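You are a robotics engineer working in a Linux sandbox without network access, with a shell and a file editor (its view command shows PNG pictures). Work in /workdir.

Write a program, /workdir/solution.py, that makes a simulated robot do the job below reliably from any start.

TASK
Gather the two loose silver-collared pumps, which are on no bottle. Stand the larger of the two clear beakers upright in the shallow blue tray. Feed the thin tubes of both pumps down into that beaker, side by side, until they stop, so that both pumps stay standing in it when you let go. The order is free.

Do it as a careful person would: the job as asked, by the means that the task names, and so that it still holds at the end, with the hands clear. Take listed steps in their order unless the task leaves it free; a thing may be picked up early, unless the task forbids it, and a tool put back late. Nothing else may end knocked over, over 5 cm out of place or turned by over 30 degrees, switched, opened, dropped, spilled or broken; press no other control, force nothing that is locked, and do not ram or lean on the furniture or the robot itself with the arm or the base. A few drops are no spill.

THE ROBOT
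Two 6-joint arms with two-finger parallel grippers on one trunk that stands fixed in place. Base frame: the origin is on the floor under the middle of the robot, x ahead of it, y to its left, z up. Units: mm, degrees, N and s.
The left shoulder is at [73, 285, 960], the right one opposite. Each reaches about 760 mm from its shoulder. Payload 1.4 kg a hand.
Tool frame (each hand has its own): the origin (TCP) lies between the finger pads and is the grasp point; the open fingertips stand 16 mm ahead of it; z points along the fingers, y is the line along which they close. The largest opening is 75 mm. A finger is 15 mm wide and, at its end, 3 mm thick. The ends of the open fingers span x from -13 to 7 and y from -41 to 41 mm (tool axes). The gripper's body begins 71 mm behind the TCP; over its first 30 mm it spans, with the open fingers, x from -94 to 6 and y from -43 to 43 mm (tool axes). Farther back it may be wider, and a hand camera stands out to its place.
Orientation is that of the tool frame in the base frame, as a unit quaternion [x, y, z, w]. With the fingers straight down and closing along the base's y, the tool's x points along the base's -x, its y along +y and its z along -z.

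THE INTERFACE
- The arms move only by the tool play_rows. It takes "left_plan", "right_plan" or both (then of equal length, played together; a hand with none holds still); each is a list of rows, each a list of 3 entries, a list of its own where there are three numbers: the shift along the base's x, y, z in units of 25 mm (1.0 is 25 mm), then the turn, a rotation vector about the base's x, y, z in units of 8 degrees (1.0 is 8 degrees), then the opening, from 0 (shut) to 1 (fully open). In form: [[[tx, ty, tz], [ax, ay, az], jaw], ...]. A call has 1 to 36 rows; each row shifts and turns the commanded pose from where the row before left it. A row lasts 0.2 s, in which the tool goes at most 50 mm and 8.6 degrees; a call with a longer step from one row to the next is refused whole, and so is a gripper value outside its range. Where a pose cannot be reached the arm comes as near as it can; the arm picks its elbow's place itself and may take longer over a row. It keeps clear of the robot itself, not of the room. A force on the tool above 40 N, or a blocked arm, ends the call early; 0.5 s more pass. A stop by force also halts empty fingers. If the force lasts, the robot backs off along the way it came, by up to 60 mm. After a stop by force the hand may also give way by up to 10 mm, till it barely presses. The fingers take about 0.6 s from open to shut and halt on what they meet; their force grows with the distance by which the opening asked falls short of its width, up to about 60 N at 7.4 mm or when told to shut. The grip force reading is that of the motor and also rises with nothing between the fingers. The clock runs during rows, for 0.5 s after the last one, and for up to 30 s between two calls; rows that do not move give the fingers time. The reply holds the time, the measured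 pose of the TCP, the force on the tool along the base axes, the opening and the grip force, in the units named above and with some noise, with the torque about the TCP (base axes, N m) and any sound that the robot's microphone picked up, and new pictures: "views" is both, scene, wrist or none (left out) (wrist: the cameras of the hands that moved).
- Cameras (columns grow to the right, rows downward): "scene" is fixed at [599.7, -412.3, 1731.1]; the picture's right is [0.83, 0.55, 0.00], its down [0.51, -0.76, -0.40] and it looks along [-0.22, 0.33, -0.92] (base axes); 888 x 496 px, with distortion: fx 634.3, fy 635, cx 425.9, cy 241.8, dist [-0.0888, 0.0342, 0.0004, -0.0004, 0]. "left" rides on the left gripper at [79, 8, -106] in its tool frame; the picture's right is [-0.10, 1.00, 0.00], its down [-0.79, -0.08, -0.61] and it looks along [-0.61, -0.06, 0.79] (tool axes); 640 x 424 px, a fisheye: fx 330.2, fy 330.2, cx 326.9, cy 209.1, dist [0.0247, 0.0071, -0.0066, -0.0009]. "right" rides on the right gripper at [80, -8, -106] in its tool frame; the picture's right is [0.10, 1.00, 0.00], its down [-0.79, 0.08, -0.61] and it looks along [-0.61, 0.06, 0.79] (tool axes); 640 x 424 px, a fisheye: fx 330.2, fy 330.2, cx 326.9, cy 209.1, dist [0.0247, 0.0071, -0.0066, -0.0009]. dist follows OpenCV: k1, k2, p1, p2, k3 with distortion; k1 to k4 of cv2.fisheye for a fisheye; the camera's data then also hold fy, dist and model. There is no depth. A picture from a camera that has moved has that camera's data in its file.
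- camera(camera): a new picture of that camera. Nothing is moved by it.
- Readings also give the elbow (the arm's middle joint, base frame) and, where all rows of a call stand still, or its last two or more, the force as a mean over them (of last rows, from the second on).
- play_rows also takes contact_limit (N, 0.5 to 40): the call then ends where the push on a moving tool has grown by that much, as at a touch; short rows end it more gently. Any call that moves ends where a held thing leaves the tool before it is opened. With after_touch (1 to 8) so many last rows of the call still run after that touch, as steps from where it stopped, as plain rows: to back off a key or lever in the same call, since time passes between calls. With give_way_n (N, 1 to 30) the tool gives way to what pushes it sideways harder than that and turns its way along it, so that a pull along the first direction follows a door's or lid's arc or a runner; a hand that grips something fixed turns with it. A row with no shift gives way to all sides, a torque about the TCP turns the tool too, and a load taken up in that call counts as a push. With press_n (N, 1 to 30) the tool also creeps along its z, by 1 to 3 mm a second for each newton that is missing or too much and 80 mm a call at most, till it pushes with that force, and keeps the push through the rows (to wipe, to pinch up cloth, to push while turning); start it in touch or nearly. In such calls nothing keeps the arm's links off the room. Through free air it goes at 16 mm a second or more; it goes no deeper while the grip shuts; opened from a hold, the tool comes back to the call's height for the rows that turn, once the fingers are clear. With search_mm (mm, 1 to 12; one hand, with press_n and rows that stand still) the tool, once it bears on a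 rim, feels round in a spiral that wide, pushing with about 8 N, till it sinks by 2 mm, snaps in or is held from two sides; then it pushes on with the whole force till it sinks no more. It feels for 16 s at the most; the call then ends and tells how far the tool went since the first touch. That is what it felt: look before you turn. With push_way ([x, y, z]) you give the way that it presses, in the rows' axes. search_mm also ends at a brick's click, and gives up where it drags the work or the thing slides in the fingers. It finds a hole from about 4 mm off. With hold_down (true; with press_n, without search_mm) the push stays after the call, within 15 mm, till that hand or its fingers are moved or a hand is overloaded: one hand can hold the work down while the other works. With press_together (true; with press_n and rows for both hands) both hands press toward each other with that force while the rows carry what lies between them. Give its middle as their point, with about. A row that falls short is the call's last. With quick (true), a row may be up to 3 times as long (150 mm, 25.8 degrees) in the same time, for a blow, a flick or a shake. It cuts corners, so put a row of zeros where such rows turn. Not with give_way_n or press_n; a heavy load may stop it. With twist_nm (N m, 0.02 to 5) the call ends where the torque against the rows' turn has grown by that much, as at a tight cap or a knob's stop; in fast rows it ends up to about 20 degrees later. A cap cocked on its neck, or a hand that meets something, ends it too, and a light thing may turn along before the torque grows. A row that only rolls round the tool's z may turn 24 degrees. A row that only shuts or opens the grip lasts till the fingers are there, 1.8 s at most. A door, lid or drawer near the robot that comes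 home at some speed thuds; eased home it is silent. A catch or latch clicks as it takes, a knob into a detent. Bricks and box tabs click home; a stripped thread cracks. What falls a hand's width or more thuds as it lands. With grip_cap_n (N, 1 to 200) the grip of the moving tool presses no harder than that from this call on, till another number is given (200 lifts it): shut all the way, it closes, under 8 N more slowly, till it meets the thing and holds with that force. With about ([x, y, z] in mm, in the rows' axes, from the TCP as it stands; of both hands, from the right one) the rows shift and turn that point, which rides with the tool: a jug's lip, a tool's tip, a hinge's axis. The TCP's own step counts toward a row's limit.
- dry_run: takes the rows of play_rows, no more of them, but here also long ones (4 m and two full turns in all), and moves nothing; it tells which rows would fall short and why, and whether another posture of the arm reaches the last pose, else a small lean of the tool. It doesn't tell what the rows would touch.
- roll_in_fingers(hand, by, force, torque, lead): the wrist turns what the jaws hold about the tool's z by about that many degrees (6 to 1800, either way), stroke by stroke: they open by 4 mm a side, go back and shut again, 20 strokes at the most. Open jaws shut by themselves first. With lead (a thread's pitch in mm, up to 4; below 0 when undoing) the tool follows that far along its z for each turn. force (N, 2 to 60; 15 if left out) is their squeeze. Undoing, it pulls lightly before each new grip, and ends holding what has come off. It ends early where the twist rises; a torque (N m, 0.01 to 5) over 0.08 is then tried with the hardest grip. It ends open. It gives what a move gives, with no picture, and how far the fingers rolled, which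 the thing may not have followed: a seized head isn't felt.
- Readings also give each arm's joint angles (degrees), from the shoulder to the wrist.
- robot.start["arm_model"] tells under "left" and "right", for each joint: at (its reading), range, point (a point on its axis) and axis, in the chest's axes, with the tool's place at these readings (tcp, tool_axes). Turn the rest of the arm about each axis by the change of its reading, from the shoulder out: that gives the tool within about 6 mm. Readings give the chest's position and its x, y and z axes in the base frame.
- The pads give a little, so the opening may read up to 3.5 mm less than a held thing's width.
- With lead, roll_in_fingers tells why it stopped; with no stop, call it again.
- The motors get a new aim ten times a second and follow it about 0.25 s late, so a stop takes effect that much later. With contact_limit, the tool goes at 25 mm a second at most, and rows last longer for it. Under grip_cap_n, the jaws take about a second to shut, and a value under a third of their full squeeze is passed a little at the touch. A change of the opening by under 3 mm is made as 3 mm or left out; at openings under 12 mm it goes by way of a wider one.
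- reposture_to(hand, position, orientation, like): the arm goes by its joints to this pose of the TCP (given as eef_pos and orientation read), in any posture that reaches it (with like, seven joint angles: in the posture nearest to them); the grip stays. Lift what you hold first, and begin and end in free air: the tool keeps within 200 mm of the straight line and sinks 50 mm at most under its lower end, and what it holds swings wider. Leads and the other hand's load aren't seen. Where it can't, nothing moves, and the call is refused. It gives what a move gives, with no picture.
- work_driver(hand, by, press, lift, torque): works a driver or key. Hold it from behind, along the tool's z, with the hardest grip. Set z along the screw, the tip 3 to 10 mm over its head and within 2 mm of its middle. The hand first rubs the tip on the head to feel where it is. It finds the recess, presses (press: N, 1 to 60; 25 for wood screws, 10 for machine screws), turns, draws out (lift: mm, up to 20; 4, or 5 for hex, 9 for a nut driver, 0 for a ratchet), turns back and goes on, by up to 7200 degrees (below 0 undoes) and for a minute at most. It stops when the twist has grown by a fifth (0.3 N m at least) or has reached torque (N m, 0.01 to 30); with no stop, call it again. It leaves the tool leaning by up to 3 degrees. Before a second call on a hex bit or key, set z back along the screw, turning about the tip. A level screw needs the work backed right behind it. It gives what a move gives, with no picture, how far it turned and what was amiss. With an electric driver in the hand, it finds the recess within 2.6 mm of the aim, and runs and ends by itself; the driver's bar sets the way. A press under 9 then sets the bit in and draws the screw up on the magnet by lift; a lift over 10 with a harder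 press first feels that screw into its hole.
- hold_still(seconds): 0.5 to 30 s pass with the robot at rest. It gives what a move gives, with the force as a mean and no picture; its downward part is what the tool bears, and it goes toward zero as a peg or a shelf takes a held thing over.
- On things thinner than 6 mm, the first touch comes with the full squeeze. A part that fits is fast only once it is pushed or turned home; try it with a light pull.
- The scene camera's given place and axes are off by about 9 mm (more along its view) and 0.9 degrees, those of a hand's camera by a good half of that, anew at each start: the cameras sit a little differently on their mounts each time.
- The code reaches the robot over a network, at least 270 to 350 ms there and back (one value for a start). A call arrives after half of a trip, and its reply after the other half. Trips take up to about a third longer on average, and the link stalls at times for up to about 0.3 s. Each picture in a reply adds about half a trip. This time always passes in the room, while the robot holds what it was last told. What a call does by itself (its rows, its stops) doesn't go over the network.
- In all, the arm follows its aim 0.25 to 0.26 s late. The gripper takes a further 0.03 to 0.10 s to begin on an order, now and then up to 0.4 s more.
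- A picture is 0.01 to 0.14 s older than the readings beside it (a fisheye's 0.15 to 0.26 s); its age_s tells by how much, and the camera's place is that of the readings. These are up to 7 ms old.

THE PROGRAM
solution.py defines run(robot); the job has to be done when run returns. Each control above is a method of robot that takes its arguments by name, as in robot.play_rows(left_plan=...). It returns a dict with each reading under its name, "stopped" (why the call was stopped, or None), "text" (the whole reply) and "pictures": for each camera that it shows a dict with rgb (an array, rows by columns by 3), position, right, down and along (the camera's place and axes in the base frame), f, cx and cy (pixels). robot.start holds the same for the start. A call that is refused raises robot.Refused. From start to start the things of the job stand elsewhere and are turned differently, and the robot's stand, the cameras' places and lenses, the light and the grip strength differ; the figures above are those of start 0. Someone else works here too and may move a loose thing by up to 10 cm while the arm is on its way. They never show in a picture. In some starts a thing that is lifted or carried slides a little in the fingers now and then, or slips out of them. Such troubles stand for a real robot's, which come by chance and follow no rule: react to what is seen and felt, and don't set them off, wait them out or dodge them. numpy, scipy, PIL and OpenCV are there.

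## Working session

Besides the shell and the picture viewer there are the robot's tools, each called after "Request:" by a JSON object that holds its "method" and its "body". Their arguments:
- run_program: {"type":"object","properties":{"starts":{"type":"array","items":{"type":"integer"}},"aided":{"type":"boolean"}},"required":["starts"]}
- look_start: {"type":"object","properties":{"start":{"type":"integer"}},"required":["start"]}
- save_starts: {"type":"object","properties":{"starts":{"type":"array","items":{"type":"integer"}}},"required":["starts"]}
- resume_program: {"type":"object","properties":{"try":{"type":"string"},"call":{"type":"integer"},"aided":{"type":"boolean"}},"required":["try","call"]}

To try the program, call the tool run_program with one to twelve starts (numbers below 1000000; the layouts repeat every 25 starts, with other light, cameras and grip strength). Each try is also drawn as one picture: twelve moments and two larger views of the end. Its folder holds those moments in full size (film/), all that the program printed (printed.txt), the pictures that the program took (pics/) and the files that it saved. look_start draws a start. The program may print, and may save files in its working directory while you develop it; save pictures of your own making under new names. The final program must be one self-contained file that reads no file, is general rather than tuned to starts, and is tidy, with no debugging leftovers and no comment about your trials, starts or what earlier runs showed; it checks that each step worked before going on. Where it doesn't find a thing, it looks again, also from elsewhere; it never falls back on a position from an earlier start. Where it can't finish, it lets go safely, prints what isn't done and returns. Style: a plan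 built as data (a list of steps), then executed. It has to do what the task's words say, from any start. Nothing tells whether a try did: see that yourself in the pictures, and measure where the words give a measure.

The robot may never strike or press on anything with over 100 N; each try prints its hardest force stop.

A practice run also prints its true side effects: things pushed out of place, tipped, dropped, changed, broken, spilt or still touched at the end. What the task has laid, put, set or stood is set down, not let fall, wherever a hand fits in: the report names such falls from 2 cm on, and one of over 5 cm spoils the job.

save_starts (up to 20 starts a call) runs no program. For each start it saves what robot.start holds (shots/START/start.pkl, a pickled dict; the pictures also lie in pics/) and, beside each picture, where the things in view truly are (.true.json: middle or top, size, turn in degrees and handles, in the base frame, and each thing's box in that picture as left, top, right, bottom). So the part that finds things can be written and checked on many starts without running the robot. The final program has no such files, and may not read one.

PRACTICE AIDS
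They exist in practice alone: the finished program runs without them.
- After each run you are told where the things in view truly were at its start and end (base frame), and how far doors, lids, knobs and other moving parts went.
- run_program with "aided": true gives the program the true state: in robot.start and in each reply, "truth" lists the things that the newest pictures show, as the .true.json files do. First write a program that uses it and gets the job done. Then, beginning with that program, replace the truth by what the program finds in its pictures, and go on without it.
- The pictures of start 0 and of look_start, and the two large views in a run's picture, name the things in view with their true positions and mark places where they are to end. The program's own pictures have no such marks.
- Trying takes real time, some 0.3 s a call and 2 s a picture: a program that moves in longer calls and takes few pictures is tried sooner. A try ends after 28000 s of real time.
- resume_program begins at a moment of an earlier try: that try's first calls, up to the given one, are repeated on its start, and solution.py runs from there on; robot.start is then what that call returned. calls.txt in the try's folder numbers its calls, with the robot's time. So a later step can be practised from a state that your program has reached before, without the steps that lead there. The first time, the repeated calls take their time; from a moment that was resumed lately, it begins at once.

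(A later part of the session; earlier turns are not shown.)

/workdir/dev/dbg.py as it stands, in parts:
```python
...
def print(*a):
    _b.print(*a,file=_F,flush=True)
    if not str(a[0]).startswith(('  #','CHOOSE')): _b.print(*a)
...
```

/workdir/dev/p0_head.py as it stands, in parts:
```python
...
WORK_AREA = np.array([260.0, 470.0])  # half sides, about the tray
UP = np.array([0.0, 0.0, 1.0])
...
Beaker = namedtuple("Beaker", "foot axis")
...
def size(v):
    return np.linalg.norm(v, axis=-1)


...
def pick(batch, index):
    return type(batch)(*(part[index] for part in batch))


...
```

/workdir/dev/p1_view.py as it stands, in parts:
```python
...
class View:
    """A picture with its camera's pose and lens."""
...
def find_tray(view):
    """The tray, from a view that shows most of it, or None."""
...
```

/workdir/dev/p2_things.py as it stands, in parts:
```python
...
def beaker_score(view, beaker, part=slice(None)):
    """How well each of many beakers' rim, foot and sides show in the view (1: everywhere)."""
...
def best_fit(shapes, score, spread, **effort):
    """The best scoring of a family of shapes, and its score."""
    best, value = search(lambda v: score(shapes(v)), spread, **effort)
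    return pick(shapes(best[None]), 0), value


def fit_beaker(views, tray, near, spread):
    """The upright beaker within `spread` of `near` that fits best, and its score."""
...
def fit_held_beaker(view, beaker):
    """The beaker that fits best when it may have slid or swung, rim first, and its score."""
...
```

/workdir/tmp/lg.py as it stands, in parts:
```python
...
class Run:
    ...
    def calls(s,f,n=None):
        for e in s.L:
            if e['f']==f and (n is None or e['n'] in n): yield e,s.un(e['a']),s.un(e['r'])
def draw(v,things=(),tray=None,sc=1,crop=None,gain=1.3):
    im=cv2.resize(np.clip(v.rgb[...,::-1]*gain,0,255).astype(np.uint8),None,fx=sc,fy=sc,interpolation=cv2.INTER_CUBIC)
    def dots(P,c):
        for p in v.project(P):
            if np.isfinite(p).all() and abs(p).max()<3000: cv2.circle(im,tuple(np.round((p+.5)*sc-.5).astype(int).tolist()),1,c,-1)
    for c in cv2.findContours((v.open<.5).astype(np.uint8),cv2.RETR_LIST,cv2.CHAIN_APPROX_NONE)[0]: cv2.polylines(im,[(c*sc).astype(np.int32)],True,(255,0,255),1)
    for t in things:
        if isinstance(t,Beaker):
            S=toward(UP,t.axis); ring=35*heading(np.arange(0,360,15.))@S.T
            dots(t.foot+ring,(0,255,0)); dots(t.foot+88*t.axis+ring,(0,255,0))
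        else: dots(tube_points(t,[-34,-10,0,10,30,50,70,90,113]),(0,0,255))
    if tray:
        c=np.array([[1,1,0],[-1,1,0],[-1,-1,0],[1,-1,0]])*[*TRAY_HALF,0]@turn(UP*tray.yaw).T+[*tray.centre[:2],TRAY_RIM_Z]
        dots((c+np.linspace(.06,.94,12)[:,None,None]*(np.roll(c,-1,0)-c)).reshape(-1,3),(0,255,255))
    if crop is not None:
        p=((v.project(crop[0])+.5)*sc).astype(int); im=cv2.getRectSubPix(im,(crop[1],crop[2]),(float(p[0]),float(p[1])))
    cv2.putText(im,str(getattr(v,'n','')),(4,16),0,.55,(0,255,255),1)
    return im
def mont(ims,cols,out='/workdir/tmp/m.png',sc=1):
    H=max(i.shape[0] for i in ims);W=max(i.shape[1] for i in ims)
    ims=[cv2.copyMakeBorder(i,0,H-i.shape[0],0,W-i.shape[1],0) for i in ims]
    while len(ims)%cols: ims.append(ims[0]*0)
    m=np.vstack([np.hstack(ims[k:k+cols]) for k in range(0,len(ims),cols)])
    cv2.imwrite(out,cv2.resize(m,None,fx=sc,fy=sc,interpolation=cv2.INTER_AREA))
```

```bash
cd /workdir; sed -i 's/dots(t.foot+ring,(0,255,0))/dots(t.foot+4*t.axis+ring*31\/35,(0,255,0))/' tmp/lg.py; cat > tmp/t12.py <<'E'
exec(open('tmp/lg.py').read())
ims=[]
for i in (12,39,27,26):
    s=pickle.load(open(f'shots/{i}/start.pkl','rb')); v=View(s['pictures']['scene']); v.rgb=s['pictures']['scene']['rgb']; v.n=i; T=find_tray(v)
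    b,sc=fit_beaker([v],T,T.centre,WORK_AREA)
    b2,s2=best_fit(lambda x:Beaker(np.c_[x+T.centre[:2],780+0*x[:,0]],np.tile(UP,(len(x),1))),lambda B:beaker_score(v,B)-(size(B.foot-b.foot)<50),WORK_AREA,first=42000)
    for q in (b,b2): ims.append(draw(v,[q],sc=3,crop=(q.foot+44*UP,320,300),gain=1.2)); print(i,q.foot-T.centre,[round(beaker_score(v,pick(q,None),slice(k,k+1))[0],2) for k in range(4)])
for d,n in (('runs/006_start0',[94]),('runs/007_start1',[28,31]),('runs/007_start2',[21])):
  R=Run(d)
  for e,a,r in R.calls('fit_held_beaker',n):
    b,s=fit_held_beaker(*a); ims.append(draw(a[0],[b],sc=1.5,crop=(b.foot+55*UP,320,400),gain=1.4)); print([round(beaker_score(a[0],pick(b,None),slice(k,k+1))[0],2) for k in range(4)])
mont(ims,4)
E
python3 tmp/t12.py | sed 's/np.float64//g'
```

```text
12 [211.6 136.1  -4. ] [(0.59), (0.58), (0.3), (0.95)]
12 [   8.2 -218.2   -4. ] [(0.64), (0.7), (0.18), (0.08)]
39 [252.1 138.2  -4. ] [(0.73), (0.8), (0.89), (0.89)]
39 [  66.5 -241.5   -4. ] [(0.91), (0.93), (-0.02), (-0.02)]
27 [  17.7 -254.9   -4. ] [(0.76), (0.59), (-0.06), (0.12)]
27 [195.2 450.1  -4. ] [(0.64), (0.66), (0.0), (0.46)]
26 [  48.3 -272.3   -4. ] [(0.97), (0.93), (-0.77), (0.41)]
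26 [  -5.  -132.2   -4. ] [(0.44), (0.66), (1.0), (1.0)]
[(0.87), (0.81), (0.0), (-0.43)]
[(0.89), (0.7), (-0.33), (0.0)]
[(0.77), (0.3), (0.0), (-0.24)]
[(0.48), (0.27), (0.31), (-0.18)]
```

View /workdir/tmp/m.png

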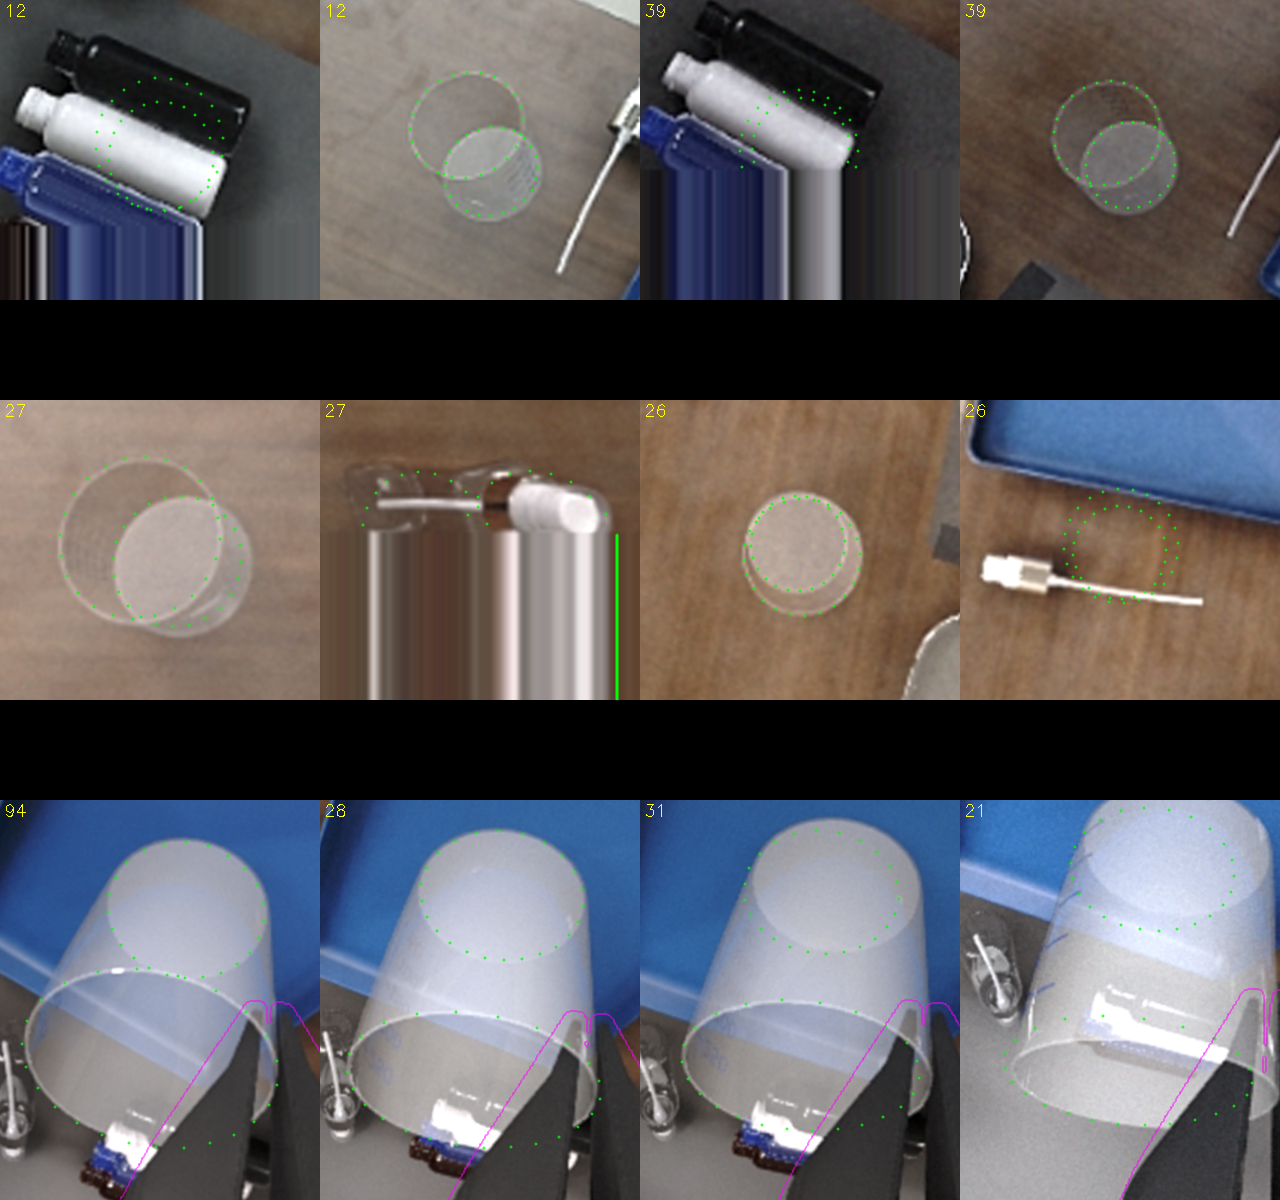

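```bash
cd /workdir; ls; ls dev tmp runs; cat dev/build.sh; wc -l dev/*.py; cat dev/p0_head.py
```

```text
dev
pics
runs
shots
solution.py
start0
tmp
dev:
build.sh
dbg.py
e1.py
e2.py
e3.py
lib0.py
p0_head.py
p1_view.py
p2_things.py
p3_arm.py
p4_job.py

runs:
003_start0
004_start0
005_start0
006_start0
007_start1
007_start2

tmp:
a.png
cam.py
k1.py
k2.py
kin.py
lg.py
m.png
m1.png
m2.png
mg.py
mont.py
o1.py
summ.py
t1.py
t10.py
t11.py
t12.py
t13.py
t14.py
t15.py
t16.py
t17.py
t2.py
t3.py
t4.py
t5.py
t6.py
t7.py
t8.py
t9.py
#!/bin/bash
cd /workdir; cat dev/p[0-9]*.py > solution.py
[ "$1" = final ] || cat dev/dbg.py >> solution.py
python3 -m pyflakes solution.py 2>/dev/null; python3 -c "import ast;ast.parse(open('/workdir/solution.py').read())"; wc -l solution.py
  105 dev/dbg.py
   22 dev/e1.py
   30 dev/e2.py
    6 dev/e3.py
   88 dev/lib0.py
  110 dev/p0_head.py
  190 dev/p1_view.py
  198 dev/p2_things.py
  217 dev/p3_arm.py
  374 dev/p4_job.py
 1340 total
"""Stand the large beaker in the blue tray, then stand both loose pumps in the beaker.

The scene camera finds the things. Every hand picture is laid on the tray, whose size is
known, which tells where that hand truly is. Lengths are in mm and angles in degrees.
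"""
import copy
from collections import namedtuple

import cv2
import numpy as np
from scipy.optimize import least_squares
from scipy.spatial.transform import Rotation

TABLE_Z = 780.0
TRAY_HALF = np.array([120.0, 95.0])
TRAY_CORNER = 13.0
TRAY_FLOOR_Z = 784.0
TRAY_RIM_Z = 802.0
BEAKER_R = 35.0
BEAKER_FOOT_R = 31.0
BEAKER_H = 88.0
BEAKER_FLOOR = 4.0
COLLAR_R = 13.0
HEAD_END = -34.0  # along a pump, from the middle of its collar
TUBE_END = 113.0
FULL_OPENING = 75.0
TRAVEL_Z = 960.0
WORK_AREA = np.array([260.0, 470.0])  # half sides, about the tray
UP = np.array([0.0, 0.0, 1.0])

Pose = namedtuple("Pose", "at axes")
Tray = namedtuple("Tray", "centre yaw")
Beaker = namedtuple("Beaker", "foot axis")
Pump = namedtuple("Pump", "collar way bow")  # way: toward the tube; bow: the tip's offset


class Setback(Exception):
    """Something went wrong that a fresh look and another attempt may mend."""


# ---------------------------------------------------------------- geometry
# Most functions take one thing or a whole batch of them, stacked along the first axis.

def size(v):
    return np.linalg.norm(v, axis=-1)


def unit(v):
    return v / np.maximum(size(v), 1e-9)[..., None]


def turn(degrees):
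    """Rotation matrix of a rotation vector."""
    return Rotation.from_rotvec(degrees, degrees=True).as_matrix()


def turn_of(matrix):
    return Rotation.from_matrix(matrix).as_rotvec(degrees=True)


def toward(a, b):
    """The least rotation that takes the direction a to b."""
    axis = np.cross(a, b)
    return turn(unit(axis) * np.degrees(np.arctan2(size(axis), np.vecdot(a, b)))[..., None])


def heading(degrees):
    a = np.radians(degrees)
    return np.stack([np.cos(a), np.sin(a), 0 * a], -1)


def bearing(v):
    return np.degrees(np.arctan2(v[..., 1], v[..., 0]))


def tool_axes(yaw, pitch):
    """Fingers down, swung forward by `pitch` (the camera goes under), then turned by `yaw`."""
    return turn(np.multiply.outer(yaw, UP)) @ turn(np.multiply.outer(180 - pitch, [0, 1, 0]))


def raised(pose, height):
    return Pose(pose.at + np.multiply.outer(height, UP), pose.axes)


def backed(pose, length):
    """The pose, drawn back along the fingers."""
    return Pose(pose.at - length * pose.axes[..., 2], pose.axes)


def carried(pose, thing):
    """A thing that is given in a pose's frame, in the world's."""
    point, *ways = (np.matvec(pose.axes, part) for part in thing)
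    return type(thing)(point + pose.at, *ways)


def relative(pose, thing):
    """A thing that is given in the world's frame, in a pose's."""
    point, *ways = thing
    return type(thing)(*(np.vecmat(part, pose.axes) for part in (point - pose.at, *ways)))


def pick(batch, index):
    return type(batch)(*(part[index] for part in batch))


def grid(*choices):
    """All combinations of the choices, as one array for each."""
    return [part.ravel().astype(float) for part in np.meshgrid(*choices, indexing="ij")]
```

```bash
cd /workdir; cat dev/p1_view.py
```

```text
# ---------------------------------------------------------------- pictures

class View:
    """A picture with its camera's pose and lens."""

    def __init__(self, picture):
        self.origin = np.array(picture["position"], float)
        self.axes = Rotation.from_matrix(
            np.array([picture["right"], picture["down"], picture["along"]]).T).as_matrix()
        self.focal = np.array([picture["f"], picture.get("fy", picture["f"])])
        self.centre = np.array([picture["cx"], picture["cy"]])
        self.lens = np.array(picture.get("dist", np.zeros(5)), float)
        self.fisheye = picture.get("model") == "fisheye"
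        rgb = cv2.GaussianBlur(np.asarray(picture["rgb"], np.float32), (0, 0), 0.7)
        red, _, blue = cv2.split(rgb)
        tint = (blue - red) / (blue + red + 10)
        self.tint = tint - np.median(tint[np.abs(tint) < 0.15])  # tray > grey = 0 > wood
        self.blue = self.tint * (blue + red + 10)
        self.light = np.log(rgb.min(axis=2) + 12)
        self.size = np.array(tint.shape[::-1])
        self.open = np.ones_like(tint)  # 0 where the hand hides the room

    def posed(self, origin, axes):
        view = copy.copy(self)
        view.origin, view.axes = origin, axes
        return view

    def placed(self, pose):
        """A view that is given in the tool frame, with the hand at a pose."""
        return self.posed(pose.at + pose.axes @ self.origin, pose.axes @ self.axes)

    def project(self, points):
        x, y, z = np.moveaxis((points - self.origin) @ self.axes, -1, 0)
        k = self.lens
        if self.fisheye:
            r = np.hypot(x, y) + 1e-9
            t = np.minimum(np.arctan2(r, z), 1.4)
            gain = t * np.polyval([k[3], k[2], k[1], k[0], 1], t * t) / r
            u, v = x * gain, y * gain
        else:
            x, y = x / z, y / z
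            r2 = x * x + y * y
            gain = np.polyval([k[4], k[1], k[0], 1], r2)
            u = x * gain + 2 * k[2] * x * y + k[3] * (r2 + 2 * x * x)
            v = y * gain + 2 * k[3] * x * y + k[2] * (r2 + 2 * y * y)
        return np.stack([u, v], -1) * self.focal + self.centre

    def rays(self, pixels):
        """Lines of sight of pixels, in the camera's axes."""
        flat = (np.asarray(pixels, float).reshape(-1, 2) - self.centre) / self.focal
        k = self.lens
        if not self.fisheye:
            flat = cv2.undistortPoints(flat[:, None], np.eye(3), k)[:, 0]
            return unit(np.c_[flat, np.ones(len(flat))])
        t = r = np.linalg.norm(flat, axis=1) + 1e-9
        for _ in range(6):
            t = r / np.polyval([k[3], k[2], k[1], k[0], 1], t * t)
        return np.c_[flat * (np.sin(t) / r)[:, None], np.cos(t)]

    def on_level(self, rays, z):
        """Where lines of sight meet the height z."""
        ways = rays @ self.axes.T
        return self.origin + ways * ((z - self.origin[2]) / np.minimum(ways[:, 2], -0.02))[:, None]

    def shows(self, pixels):
        """Whether pixels lie in the picture and beside the hand."""
        inside = np.all((pixels >= 1) & (pixels <= self.size - 2), axis=-1)
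        return inside & (sample(self.open, pixels) > 0.5)

    def across(self, points, along):
        """Pixels of points on a line, and the unit steps across that line in the picture."""
        pixels = self.project(points)
        way = unit(self.project(points + along) - pixels)
        return pixels, way[..., ::-1] * [1, -1]


def sample(image, pixels):
    """Bilinear values of an image at an array of pixels of any shape."""
    flat = pixels.reshape(-1, 2).astype(np.float32)
    grid = np.resize(flat, (-(-len(flat) // 1024), 1024, 2))
    values = cv2.remap(image, grid, None, cv2.INTER_LINEAR, borderMode=cv2.BORDER_REPLICATE)
    return values.ravel()[:len(flat)].reshape(pixels.shape[:-1])


def robust_fit(misfit, spread, scales):
    """Parameters, about 0 within `spread`, that null most of `misfit`."""
    x = np.zeros(len(spread))
    for scale in np.repeat(scales, 3):
        weight = 0.3 / max(scale, 1) / (1 + (misfit(x) / scale) ** 2)
        x = least_squares(lambda v: np.r_[misfit(v) * weight, v / spread], x,
                          x_scale=spread, max_nfev=4).x
    return x


def search(score, spread, first=4000, rounds=7):
    """Parameters, about 0 within `spread`, with the best score, and that score."""
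    rng = np.random.default_rng(0)
    spread = np.array(spread, float)
    step = spread * 1.5 / first ** (1 / len(spread))
    tries = rng.uniform(-1, 1, (first, len(spread))) * spread
    for shrink in 0.7 ** np.arange(rounds + 1):
        values = np.concatenate([score(part) for part in np.array_split(tries, len(tries) // 500)])
        best = tries[np.argsort(-values)[:int(8 + 50 * shrink)]]
        nearby = best[np.arange(700) % len(best)] + rng.normal(size=(700, len(spread))) * step * shrink
        tries = np.vstack([best, nearby])
    return best[0], values.max()


# ---------------------------------------------------------------- the tray

def tray_gap(tray, points):
    """Level distance of points from the tray's outline; below 0 inside it."""
    local = (points[..., :2] - tray.centre[:2]) @ turn(UP * tray.yaw)[:2, :2]
    over = np.abs(local) - TRAY_HALF + TRAY_CORNER
    return (np.linalg.norm(np.maximum(over, 0), axis=-1)
            + np.minimum(over.max(axis=-1), 0) - TRAY_CORNER)


def tray_misfit(view, rays, tray):
    """How many pixels each line of sight passes outside the tray's rim."""
    rim = view.on_level(rays, TRAY_RIM_Z)
    return tray_gap(tray, rim) * view.focal[0] / np.linalg.norm(rim - view.origin, axis=1)


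def blue_outlines(view):
    """Lines of sight along the edge of each large blue patch."""
    mask = cv2.morphologyEx((view.tint > 0.17).astype(np.uint8), cv2.MORPH_OPEN, np.ones((3, 3)))
    contours = cv2.findContours(mask, cv2.RETR_EXTERNAL, cv2.CHAIN_APPROX_NONE)[0]
    edges = [c[view.shows(c[:, 0]), 0] for c in contours if cv2.contourArea(c) > 250]
    return [view.rays(edge[::2]) for edge in edges if len(edge) > 20]


def rim_edge(view, tray):
    """Lines of sight where the blue ends most sharply near the tray's expected rim."""
    corners = np.array([[1, 1, 0], [-1, 1, 0], [-1, -1, 0], [1, -1, 0]]) * [*TRAY_HALF, 0]
    corners = corners @ turn(UP * tray.yaw).T + [*tray.centre[:2], TRAY_RIM_Z]
    sides = np.roll(corners, -1, axis=0) - corners
    points = corners + np.linspace(0.08, 0.92, 50)[:, None, None] * sides
    pixels, inward = view.across(points, unit(sides))
    steps = np.arange(-6, 6.1, 0.25)
    line = pixels[..., None, :] + inward[..., None, :] * steps[:, None]
    rise = sample(view.blue, line + inward[..., None, :]) - sample(view.blue, line - inward[..., None, :])
    edge = pixels + inward * steps[rise.argmax(axis=-1)][..., None]
    good = ((rise.max(axis=-1) > 10) & (sample(view.tint, edge + 2 * inward) > 0.15)
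            & view.shows(edge - 3 * inward) & view.shows(edge + 3 * inward))
    return view.rays(edge[good]) if good.any() else np.zeros((0, 3))


def find_tray(view):
    """The tray, from a view that shows most of it, or None."""
    for rays in sorted(blue_outlines(view), key=len, reverse=True):
        rim = view.on_level(rays, TRAY_RIM_Z)[:, :2].astype(np.float32)
        (x, y), sides, yaw = cv2.minAreaRect(rim)
        if np.abs(np.sort(sides)[::-1] - 2 * TRAY_HALF).max() > 25:
            continue
        yaw += 90 * (sides[1] > sides[0])

        def tray(v):
            return Tray(np.array([x + v[0], y + v[1], TRAY_FLOOR_Z]), yaw + v[2])

        edge = rim_edge(view, tray(np.zeros(3)))
        return tray(robust_fit(lambda v: tray_misfit(view, edge, tray(v)), np.full(3, 10.0), (4, 2)))
    return None


def shifted(view, pivot, fix):
    spin = turn(fix[3:])
    return view.posed(pivot + fix[:3] + spin @ (view.origin - pivot), spin @ view.axes)


def register(view, tray, pivot, spread):
    """The shift and the turn about `pivot` that lay the view's picture on the tray, or None."""
    def moved(v):
        return shifted(view, pivot, v)

    near = [rays for rays in blue_outlines(view)
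            if np.median(tray_gap(tray, view.on_level(rays, TRAY_RIM_Z))) < 45]
    if not near:
        return None
    outline = np.vstack(near)
    fix = robust_fit(lambda v: tray_misfit(moved(v), outline, tray), spread, (24, 10, 4))
    for _ in range(2):
        edge = rim_edge(moved(fix), tray)
        if len(edge) < 30:
            return None
        fix = robust_fit(lambda v: tray_misfit(moved(v), edge, tray), spread, (24, 4, 1))
    left = tray_misfit(moved(fix), edge, tray)
    return fix if np.mean(np.abs(left) < 1.2) > 0.75 else None
```

```bash
cd /workdir; cat dev/p2_things.py
```

```text
def ground(tray, points):
    """Height of what things stand on at these places."""
    return np.where(tray_gap(tray, points) < -8, TRAY_FLOOR_Z, TABLE_Z)


def visible_mean(values, shown):
    """Mean of each row's values that are in sight; it fades where less than half of them are."""
    return np.sum(values * shown, axis=1) / np.maximum(shown.sum(axis=1), shown.shape[1] / 2)


# ---------------------------------------------------------------- the beaker

def beaker_score(view, beaker, part=slice(None)):
    """How well each of many beakers' rim, foot and sides show in the view (1: everywhere)."""
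    foot, axis = beaker.foot[:, None], beaker.axis[:, None]
    side = unit(np.cross(axis, view.origin - foot))
    front = np.cross(side, axis)
    a = np.linspace(0, 2 * np.pi, 28, endpoint=False)[:, None]
    out, round_ = np.cos(a) * side + np.sin(a) * front, np.cos(a) * front - np.sin(a) * side
    graze = np.clip(BEAKER_R / np.vecdot(view.origin - foot, front)[..., None], 0, 1)
    heights = np.linspace(10, BEAKER_H - 10, 6)[:, None]
    radii = np.interp(heights, [0, BEAKER_H], [BEAKER_FOOT_R, BEAKER_R])
    points = [foot + BEAKER_H * axis + BEAKER_R * out, foot + BEAKER_FLOOR * axis + BEAKER_FOOT_R * out]
    points += [foot + heights * axis + radii * (graze * front + hand * np.sqrt(1 - graze ** 2) * side)
               for hand in (1, -1)]
    along = [round_, round_, axis + 0 * heights, -axis + 0 * heights]
    pixels, step = view.across(np.hstack(points[part]), np.hstack(along[part]))
    inner, outer = pixels - 2 * step, pixels + 2 * step
    light_in, light_out = sample(view.light, inner), sample(view.light, outer)
    edge = light_in - light_out + np.abs(sample(view.tint, outer)) - np.abs(sample(view.tint, inner))
    ridge = sample(view.light, pixels) - np.maximum(light_in, light_out)
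    seen = np.tanh(np.maximum(edge / 0.15, ridge / 0.04)) * (np.abs(sample(view.tint, inner)) < 0.25)
    return visible_mean(seen, view.shows(pixels))


def best_fit(shapes, score, spread, **effort):
    """The best scoring of a family of shapes, and its score."""
    best, value = search(lambda v: score(shapes(v)), spread, **effort)
    return pick(shapes(best[None]), 0), value


def fit_beaker(views, tray, near, spread):
    """The upright beaker within `spread` of `near` that fits best, and its score."""
    def shapes(v):
        foot = near + np.c_[v, np.zeros(len(v))]
        foot[:, 2] = ground(tray, foot)
        return Beaker(foot, np.tile(UP, (len(v), 1)))

    def score(beakers):
        return np.mean([beaker_score(view, beakers) for view in views], axis=0)

    return best_fit(shapes, score, spread, first=int(2000 + np.prod(spread) / 3))


def fit_held_beaker(view, beaker):
    """The beaker that fits best when it may have slid or swung, rim first, and its score."""
    def shapes(v):
        axis = turn(np.c_[v[:, 3:], np.zeros(len(v))]) @ beaker.axis
        return Beaker(beaker.foot + v[:, :3] + BEAKER_H * (beaker.axis - axis), axis)

    for part, spread in ((slice(1), [8, 8, 14, 10, 10]), (slice(None), [1.5, 1.5, 1.5, 8, 8])):
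        beaker, score = best_fit(shapes, lambda beakers: beaker_score(view, beakers, part), spread,
                                 first=20000, rounds=10)
    return beaker, score


# ---------------------------------------------------------------- the pumps

def tube_points(pump, lengths):
    lengths = np.asarray(lengths, float)[:, None]
    bent = (np.maximum(lengths - 20, 0) / (TUBE_END - 20)) ** 2
    return pump.collar[..., None, :] + lengths * pump.way[..., None, :] + bent * pump.bow[..., None, :]


def tube_tip(pump):
    return pump.collar + TUBE_END * pump.way + pump.bow


def contrast(view, bright, *dark, full):
    """Whether the bright pixels stand out from the dark ones, from -1 to 1; 0 where hidden."""
    step = sample(view.light, bright) - np.max([sample(view.light, d) for d in dark], axis=0)
    return np.tanh(step / full) * view.shows(bright)


def tube_score(view, pump):
    """How well each of many pumps' thin white tube shows in the view, and how well its end."""
    points = tube_points(pump, np.r_[np.linspace(26, TUBE_END - 6, 14), TUBE_END + np.arange(-5, 6, 2)])
    pixels, step = view.across(points, pump.way[:, None])
    step *= 1 + 3 * view.focal[0] / size(points - view.origin)[..., None]
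    ridge = contrast(view, pixels, pixels + step, pixels - step, full=0.35)
    return (visible_mean(ridge[:, :-5], view.shows(pixels[:, :-5])),
            ridge[:, -6:-3].mean(axis=1) - np.maximum(ridge[:, -3:], 0).mean(axis=1))


def head_score(view, pump):
    """How well each of many pumps' white head shows in the view, at its sides and at its end."""
    collar, way = pump.collar[:, None], pump.way[:, None]
    side = unit(np.cross(way, view.origin - collar))
    lengths, radii = np.array([[-30, -25, -21, -16]]).T, np.array([[8, 8, 8, 10]]).T
    middles = np.tile(collar + lengths * way, (1, 2, 1))
    outs = np.concatenate([side * np.ones((4, 1)), -side * np.ones((4, 1))], 1)
    radii = np.tile(radii, (2, 1))
    sides = contrast(view, view.project(middles + (radii - 2) * outs),
                     view.project(middles + (radii + 3) * outs), full=0.8)
    facing = np.sign(np.sum((view.origin - collar) * way, axis=-1, keepdims=True))
    a = np.radians([[-35], [0], [35]])
    end = collar + HEAD_END * way + 7.5 * (np.sin(a) * side + np.cos(a) * facing * np.cross(side, way))
    ends = contrast(view, view.project(end + 2 * way), view.project(end - 2.5 * way), full=0.8)
    return sides.mean(axis=1), ends.mean(axis=1)


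def pump_score(views, pump):
    """How well each of many pumps shows in the views (1: wholly in all of them)."""
    parts = [(*tube_score(view, pump), *head_score(view, pump)) for view in views]
    return np.array([0.45, 0.05, 0.3, 0.2]) @ np.mean(parts, axis=0)


def fit_lying_pump(view, tray, head, yaw, spread_mm, spread_deg):
    """The flat lying pump with its head near `head` that fits best, and its score."""
    def shapes(v):
        way = heading(yaw + v[:, 2])
        collar = head + np.c_[v[:, :2], np.zeros(len(v))] + 22 * way
        collar[:, 2] = ground(tray, collar) + COLLAR_R
        return Pump(collar, way, np.cross(UP, way) * np.clip(v[:, 3:], -8, 8))

    return best_fit(shapes, lambda pumps: pump_score([view], pumps),
                    [spread_mm, spread_mm, spread_deg, 7], first=6000, rounds=9)


def refit_lying_pump(view, tray, pump, spread):
    return fit_lying_pump(view, tray, pump.collar - 22 * pump.way, bearing(pump.way), spread, 8)


def bowed_pumps(collar, tip, bow):
    """Pumps from collars toward tips, with tubes that bow by two amounts across that line."""
    chord = unit(tip - collar)
    bow = np.matvec(toward(-UP, chord)[..., :2], np.clip(bow, -7, 7))
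    return Pump(collar, unit(TUBE_END * chord - bow), bow)


def fit_held_pump(views, pump, spread):
    """The hanging pump within `spread` of the given one whose tube fits best, and its score."""
    def shapes(v):
        collar = pump.collar + v[:, :3]
        return bowed_pumps(collar, tube_tip(pump) + np.c_[v[:, 3:5], v[:, 2]], v[:, 5:])

    def score(pumps):
        tubes = np.mean([tube_score(view, pumps) for view in views], axis=0)
        return np.array([0.75, 0.25]) @ tubes - 0.002 * size(pumps.collar - pump.collar)

    return best_fit(shapes, score, [spread] * 5 + [6, 6], first=40000, rounds=14)


def fit_standing_pump(views, beaker, others):
    """The pump leaning in the beaker, apart from `others`, that fits best, and its score."""
    def shapes(v):
        out = heading(v[:, 0])
        collar, tip = (32 + v[:, 1:2]) * out, (v[:, 2:3] - 19) * out + v[:, 3:4] * np.cross(UP, out)
        tip *= np.minimum(BEAKER_FOOT_R / size(tip), 1)[:, None]
        collar[:, 2] = np.sqrt(TUBE_END ** 2 - size(collar - tip) ** 2)
        floor = beaker.foot + (BEAKER_FLOOR + 1) * UP
        return bowed_pumps(floor + collar, floor + tip, v[:, 4:])

    def score(pumps):
        return pump_score(views, pumps) - sum(size(pumps.collar - other.collar) < 20 for other in others)

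    return best_fit(shapes, score, [180, 9, 12, 20, 6, 6], first=30000, rounds=12)


def on_no_bottle(view, pump):
    """Whether the wood or the tray shows close beside a lying pump."""
    side = np.cross(UP, pump.way)
    beside = tube_points(pump, np.linspace(-30, 70, 11))[:, None] + np.array([[-16], [16]]) * side
    return np.mean(np.abs(sample(view.tint, view.project(beside))) > 0.08) > 0.1


def find_lying_pumps(view, tray):
    """The loose pumps that lie in view in the work area, the clearest first."""
    x, y = np.meshgrid(*(np.arange(-half, half, 2.0) for half in WORK_AREA))
    points = np.stack([x + tray.centre[0], y + tray.centre[1], np.full_like(x, TABLE_Z + COLLAR_R)], -1)
    pixels = view.project(points)
    light = cv2.morphologyEx(sample(view.light, pixels), cv2.MORPH_TOPHAT, np.ones((15, 15)))
    white = ((light > 0.7) & view.shows(pixels)).astype(np.uint8)
    blobs = cv2.GaussianBlur(light * cv2.morphologyEx(white, cv2.MORPH_OPEN, np.ones((5, 5))), (0, 0), 3)
    fits = []
    for head in points[(blobs == cv2.dilate(blobs, np.ones((11, 11)))) & (blobs > 0.35)]:
        pump, score = fit_lying_pump(view, tray, head, 0, 6, 180)
        if score > 0.45 and on_no_bottle(view, pump):
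            fits.append(refit_lying_pump(view, tray, pump, 6))
    return distinct([pump for pump, score in sorted(fits, key=lambda fit: -fit[1]) if score > 0.6])


def distinct(pumps):
    """The pumps without those that repeat an earlier one."""
    return [pump for k, pump in enumerate(pumps)
            if all(size(pump.collar - other.collar) > 20 for other in pumps[:k])]
```

```bash
cd /workdir; cat dev/p3_arm.py
```

```text
# ---------------------------------------------------------------- the hand's shape

def finger_points(opening):
    """Points on each of the two fingers, in the tool frame."""
    z, back, out = grid(np.linspace(-70, 16, 13), [0, 0.5, 1], [0, 1])
    x = 6.5 + back * np.interp(z, [-70, -45, 16], [-75, -57, -13])
    y = opening / 2 + out * np.interp(z, [-60, -43, -12, 16], [24, 20.5, 7.5, 3])
    return [np.c_[x, y, z], np.c_[x, -y, z]]


def body_points():
    return np.transpose(grid(np.linspace(-94, 6, 6), np.linspace(-45, 45, 5), [-71, -101]))


def hand_points(pose, opening):
    """Points on the fingers, the body and the camera of a hand at a pose."""
    camera = np.transpose(grid([55, 100], [-28, 0, 28], [-92, -135]))
    points = np.vstack([*finger_points(opening), body_points(), camera])
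    return pose.at[..., None, :] + points @ pose.axes.mT


def finger_score(view, opening, shifts):
    """How sharply the fingers' outline shows in a view in the tool frame, for camera shifts."""
    edges = [([6.5, 2.7, 15.3], [6.5, 7.4, -11.6], 10), ([6.5, 7.4, -11.6], [6.5, 20.5, -43.4], 6),
             ([6.5, 0, 15.3], [-6.5, 0, 15.3], 4), ([-6.5, 0, 15.3], [-31.3, 0, -19.4], 10),
             ([6.5, 1.2, 15.3], [6.5, 1.8, 15.3], 3)]
    points = np.vstack([np.linspace(a, b, count + 2)[1:-1] for a, b, count in edges]) + [0, opening / 2, 0]
    along = np.vstack([np.tile(unit(np.subtract(b, a)), (count, 1)) for a, b, count in edges])
    points, along = (np.vstack([part, part * [1, -1, 1]]) for part in (points, along))
    pixels, step = view.across(points - shifts[:, None], along)
    light, tint = (sample(image, pixels + 1.5 * step) - sample(image, pixels - 1.5 * step)
                   for image in (view.light, view.tint))
    return np.sqrt(np.minimum(np.hypot(light, 2 * tint), 0.5)).mean(axis=1)


# ---------------------------------------------------------------- the arms

class Linkage:
    """An arm's kinematics, in the frame of its readings."""

    def __init__(self, start, name):
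        model = start["arm_model"][name]
        chest = Pose(np.array(start["chest position"]), np.array(start["chest axes"]).T)
        self.used = size(np.array(model["axis"])) > 0.5
        self.zero = np.array(model["at"])[self.used]
        self.low, self.high = np.array(model["range"])[self.used].T
        self.points = np.array(model["point"])[self.used] @ chest.axes.T + chest.at
        self.axes = unit(np.array(model["axis"])[self.used] @ chest.axes.T)
        self.tool = Pose(chest.axes @ model["tcp"] + chest.at, chest.axes @ np.array(model["tool_axes"]).T)

    def chain(self, joints):
        """The tool's pose, and a point on and the way of each joint's axis."""
        link = Pose(np.zeros(3), np.broadcast_to(np.eye(3), (*joints.shape[:-1], 3, 3)))
        points, axes = [], []
        for point, axis, angle in zip(self.points, self.axes, (joints - self.zero).T):
            points.append(link.at + link.axes @ point)
            axes.append(link.axes @ axis)
            spin = link.axes @ turn(np.multiply.outer(angle, axis))
            link = Pose(points[-1] - spin @ point, spin)
        tool = Pose(link.at + link.axes @ self.tool.at, link.axes @ self.tool.axes)
        return tool, np.stack(points, -2), np.stack(axes, -2)

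    def steps(self, path):
        """The tool's shift and turn from each of a path's joint angles to the next."""
        at, axes = self.chain(path)[0]
        return np.stack([np.diff(at, axis=0), turn_of(axes[1:] @ axes[:-1].mT)], 1)

    def solve(self, pose, seed=(0, 30, 80, 30, 90, 0)):
        """Joint angles for a pose, and their least distance from a limit (-1 if out of reach)."""
        joints = np.broadcast_to(np.array(seed, float), (*pose.at.shape[:-1], 6))
        for _ in range(30):
            tool, points, axes = self.chain(joints)
            miss = np.concatenate([pose.at - tool.at, 3 * turn_of(pose.axes @ tool.axes.mT)], -1)
            if size(miss).max() < 0.05:
                break
            slope = np.concatenate([np.radians(np.cross(axes, tool.at[..., None, :] - points)), 3 * axes], -1)
            step = np.linalg.solve(slope @ slope.mT + 0.02 * np.eye(6), slope @ miss[..., None])[..., 0]
            step *= 25 / np.maximum(size(step), 25)[..., None]
            joints = np.clip(joints + step, self.low, self.high)
        margin = np.minimum(joints - self.low, self.high - joints).min(axis=-1)
        return joints, np.where(size(miss) < 1, margin, -1)


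class Arm:
    """Moves a hand to poses in the world's frame, which is the scene camera's."""

    FRICTION = np.array([0.3, 0.55, 0.65, 0.4, 0.3, 0.4])  # how far each joint trails its command
    MARGIN = 3.0  # kept from the joints' limits

    def __init__(self, robot, name):
        self.robot, self.name = robot, name
        self.side = 1 if name == "left" else -1
        self.links = Linkage(robot.start, name)
        self.error = Pose(np.zeros(3), np.eye(3))  # the hand's true pose less its reading
        self.checked_at = None  # the joint angles at which that was last measured
        self.mount = np.zeros(3)  # the camera's true place on the hand less its given one
        self.lag = np.zeros(6)
        self.held = None  # a thing in the tool frame
        self.note(robot.start)
        self.opening = self.width

    def note(self, reply):
        self.reading = Pose(np.array(reply[f"{self.name}_eef_pos"]),
                            Rotation.from_quat(reply[f"{self.name}_orientation"]).as_matrix())
        angles = np.array(reply[f"{self.name}_joint angles"])[self.links.used]
        self.joints = self.links.solve(self.reading, angles)[0]
        self.width = reply[f"{self.name}_grip_width"]

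    @property
    def pose(self):
        return Pose(self.reading.at + self.error.at, self.error.axes @ self.reading.axes)

    def solve(self, pose):
        return self.links.solve(Pose(pose.at - self.error.at, self.error.axes.T @ pose.axes))

    def eased(self, pose):
        """The pose, leaning outward no more than the arm needs in order to reach it."""
        leans = np.arange(0, 50, 2.0)
        hinge = np.cross(heading(bearing(pose.at - self.links.points[0])), UP)
        poses = Pose(np.tile(pose.at, (len(leans), 1)), turn(np.outer(leans, hinge)) @ pose.axes)
        return pick(poses, np.argmax(self.solve(poses)[1] > self.MARGIN + 2))

    def play(self, rows, **options):
        jaw = min(self.opening / FULL_OPENING, 1.0)
        plan = [[(shift / 25).tolist(), (spin / 8).tolist(), jaw] for shift, spin in rows]
        reply = self.robot.play_rows(**{f"{self.name}_plan": plan}, **options)
        self.note(reply)
        return reply

    def rest(self, rows=1, **options):
        return self.play(np.zeros((rows, 2, 3)), **options)

    def grip(self, opening, force=200):
        self.opening = opening
        self.rest(7, grip_cap_n=force)

    def follow(self, path, speed, **guard):
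        """Go through a path of joint angles at up to `speed` mm a row; False if stopped."""
        path = np.vstack([self.joints, path])
        way = path[-1] - path[-6:][0]
        ahead = np.sign(way) * np.maximum(self.FRICTION, np.sign(way) * self.lag)
        knots = path + np.where(np.abs(way) > 0.08, ahead, self.lag)
        knots[0] = self.joints + self.lag
        lengths = np.r_[0, np.cumsum(size(self.links.steps(knots)) @ [1, 4.5])]
        phase = np.linspace(0, np.pi, int(1.6 * lengths[-1] / speed) + 3)
        wanted = lengths[-1] * (1 - np.cos(np.r_[phase, np.pi])) / 2
        rows = self.links.steps(np.transpose([np.interp(wanted, lengths, one) for one in knots.T]))
        for part in np.array_split(rows, len(rows) // 36 + 1):
            if self.play(part, **guard)["stopped"]:
                self.lag = np.zeros(6)
                return False
        trailing = np.clip(knots[-1] - self.joints, -2 * self.FRICTION, 2 * self.FRICTION)
        self.lag = np.where(np.abs(way) > 2, np.sign(way) * self.FRICTION, trailing)
        return True

    def slide(self, goal, within=1.5, speed=15, **guard):
        """Go straight to a pose and make up for friction; False if stopped twice on the way."""
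        stops = 0
        for _ in range(5):
            start = self.pose
            shift, spin = goal.at - start.at, turn_of(goal.axes @ start.axes.T)
            if stops == 2 or max(size(shift), size(spin)) < within:
                break
            parts = np.linspace(0, 1, int(size(shift) / 10 + size(spin) / 3) + 2)[1:, None]
            path, margin = self.solve(Pose(start.at + parts * shift, turn(parts * spin) @ start.axes))
            if margin[-1] < 0:
                raise Setback(f"the {self.name} arm does not reach {goal.at.round()}")
            stops += not self.follow(path, speed, **guard)
        return stops < 2

    def travel(self, goal, height=TRAVEL_Z):
        """Rise to `height`, swing over to a pose and come down on it."""
        def over(pose):
            return self.eased(raised(pose, max(height - pose.at[2], 0)))

        free = (self.slide(over(self.pose), within=20, speed=25)
                and self.follow(np.linspace(self.joints, self.solve(over(goal))[0], 30)[1:], 36)
                and self.slide(self.eased(goal), within=12, speed=25))
        if not free:
            raise Setback(f"the {self.name} arm was stopped on its way")

    def park(self):
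        """Wait off the table, out of the scene camera's and the other arm's way."""
        spot = Pose(np.array([220.0, 400.0 * self.side, 1000.0]), tool_axes(0, 10))
        if size(self.pose.at - spot.at) > 40:
            self.travel(spot)

    def picture(self, reply=None):
        """A view of this hand's camera in the tool frame, with the hand masked."""
        view = View((reply or self.rest(views="wrist"))["pictures"][self.name])
        at, axes = self.reading
        view = view.posed((view.origin - at) @ axes + self.mount, axes.T @ view.axes)
        for part in (*finger_points(self.width), body_points()):
            hull = cv2.convexHull(view.project(part).astype(np.int32))
            cv2.fillConvexPoly(view.open, hull, 0)
            cv2.polylines(view.open, [hull], True, 0, 7)
        return view

    def calibrate(self, views):
        """Find the camera's place on the hand from the open fingers' outline."""
        axes = views[0].axes
        shift, _ = search(lambda v: sum(finger_score(view, self.width, v @ axes.T) for view in views),
                          [11, 11, 20], first=20000)
        self.mount += axes @ shift

    def look(self, tray):
        """A view in the world's frame; where it shows the tray, that corrects the hand's pose."""
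        own = self.picture()
        moved = 40 if self.checked_at is None else np.abs(self.joints - self.checked_at).max()
        spread = np.repeat([25.0, 4.0], 3) * min(0.12 + moved / 45, 1)
        fix = register(own.placed(self.pose), tray, self.pose.at, spread)
        if fix is not None:
            self.error = Pose(self.error.at + fix[:3], turn(fix[3:]) @ self.error.axes)
            self.checked_at = self.joints
        return own.placed(self.pose)
```

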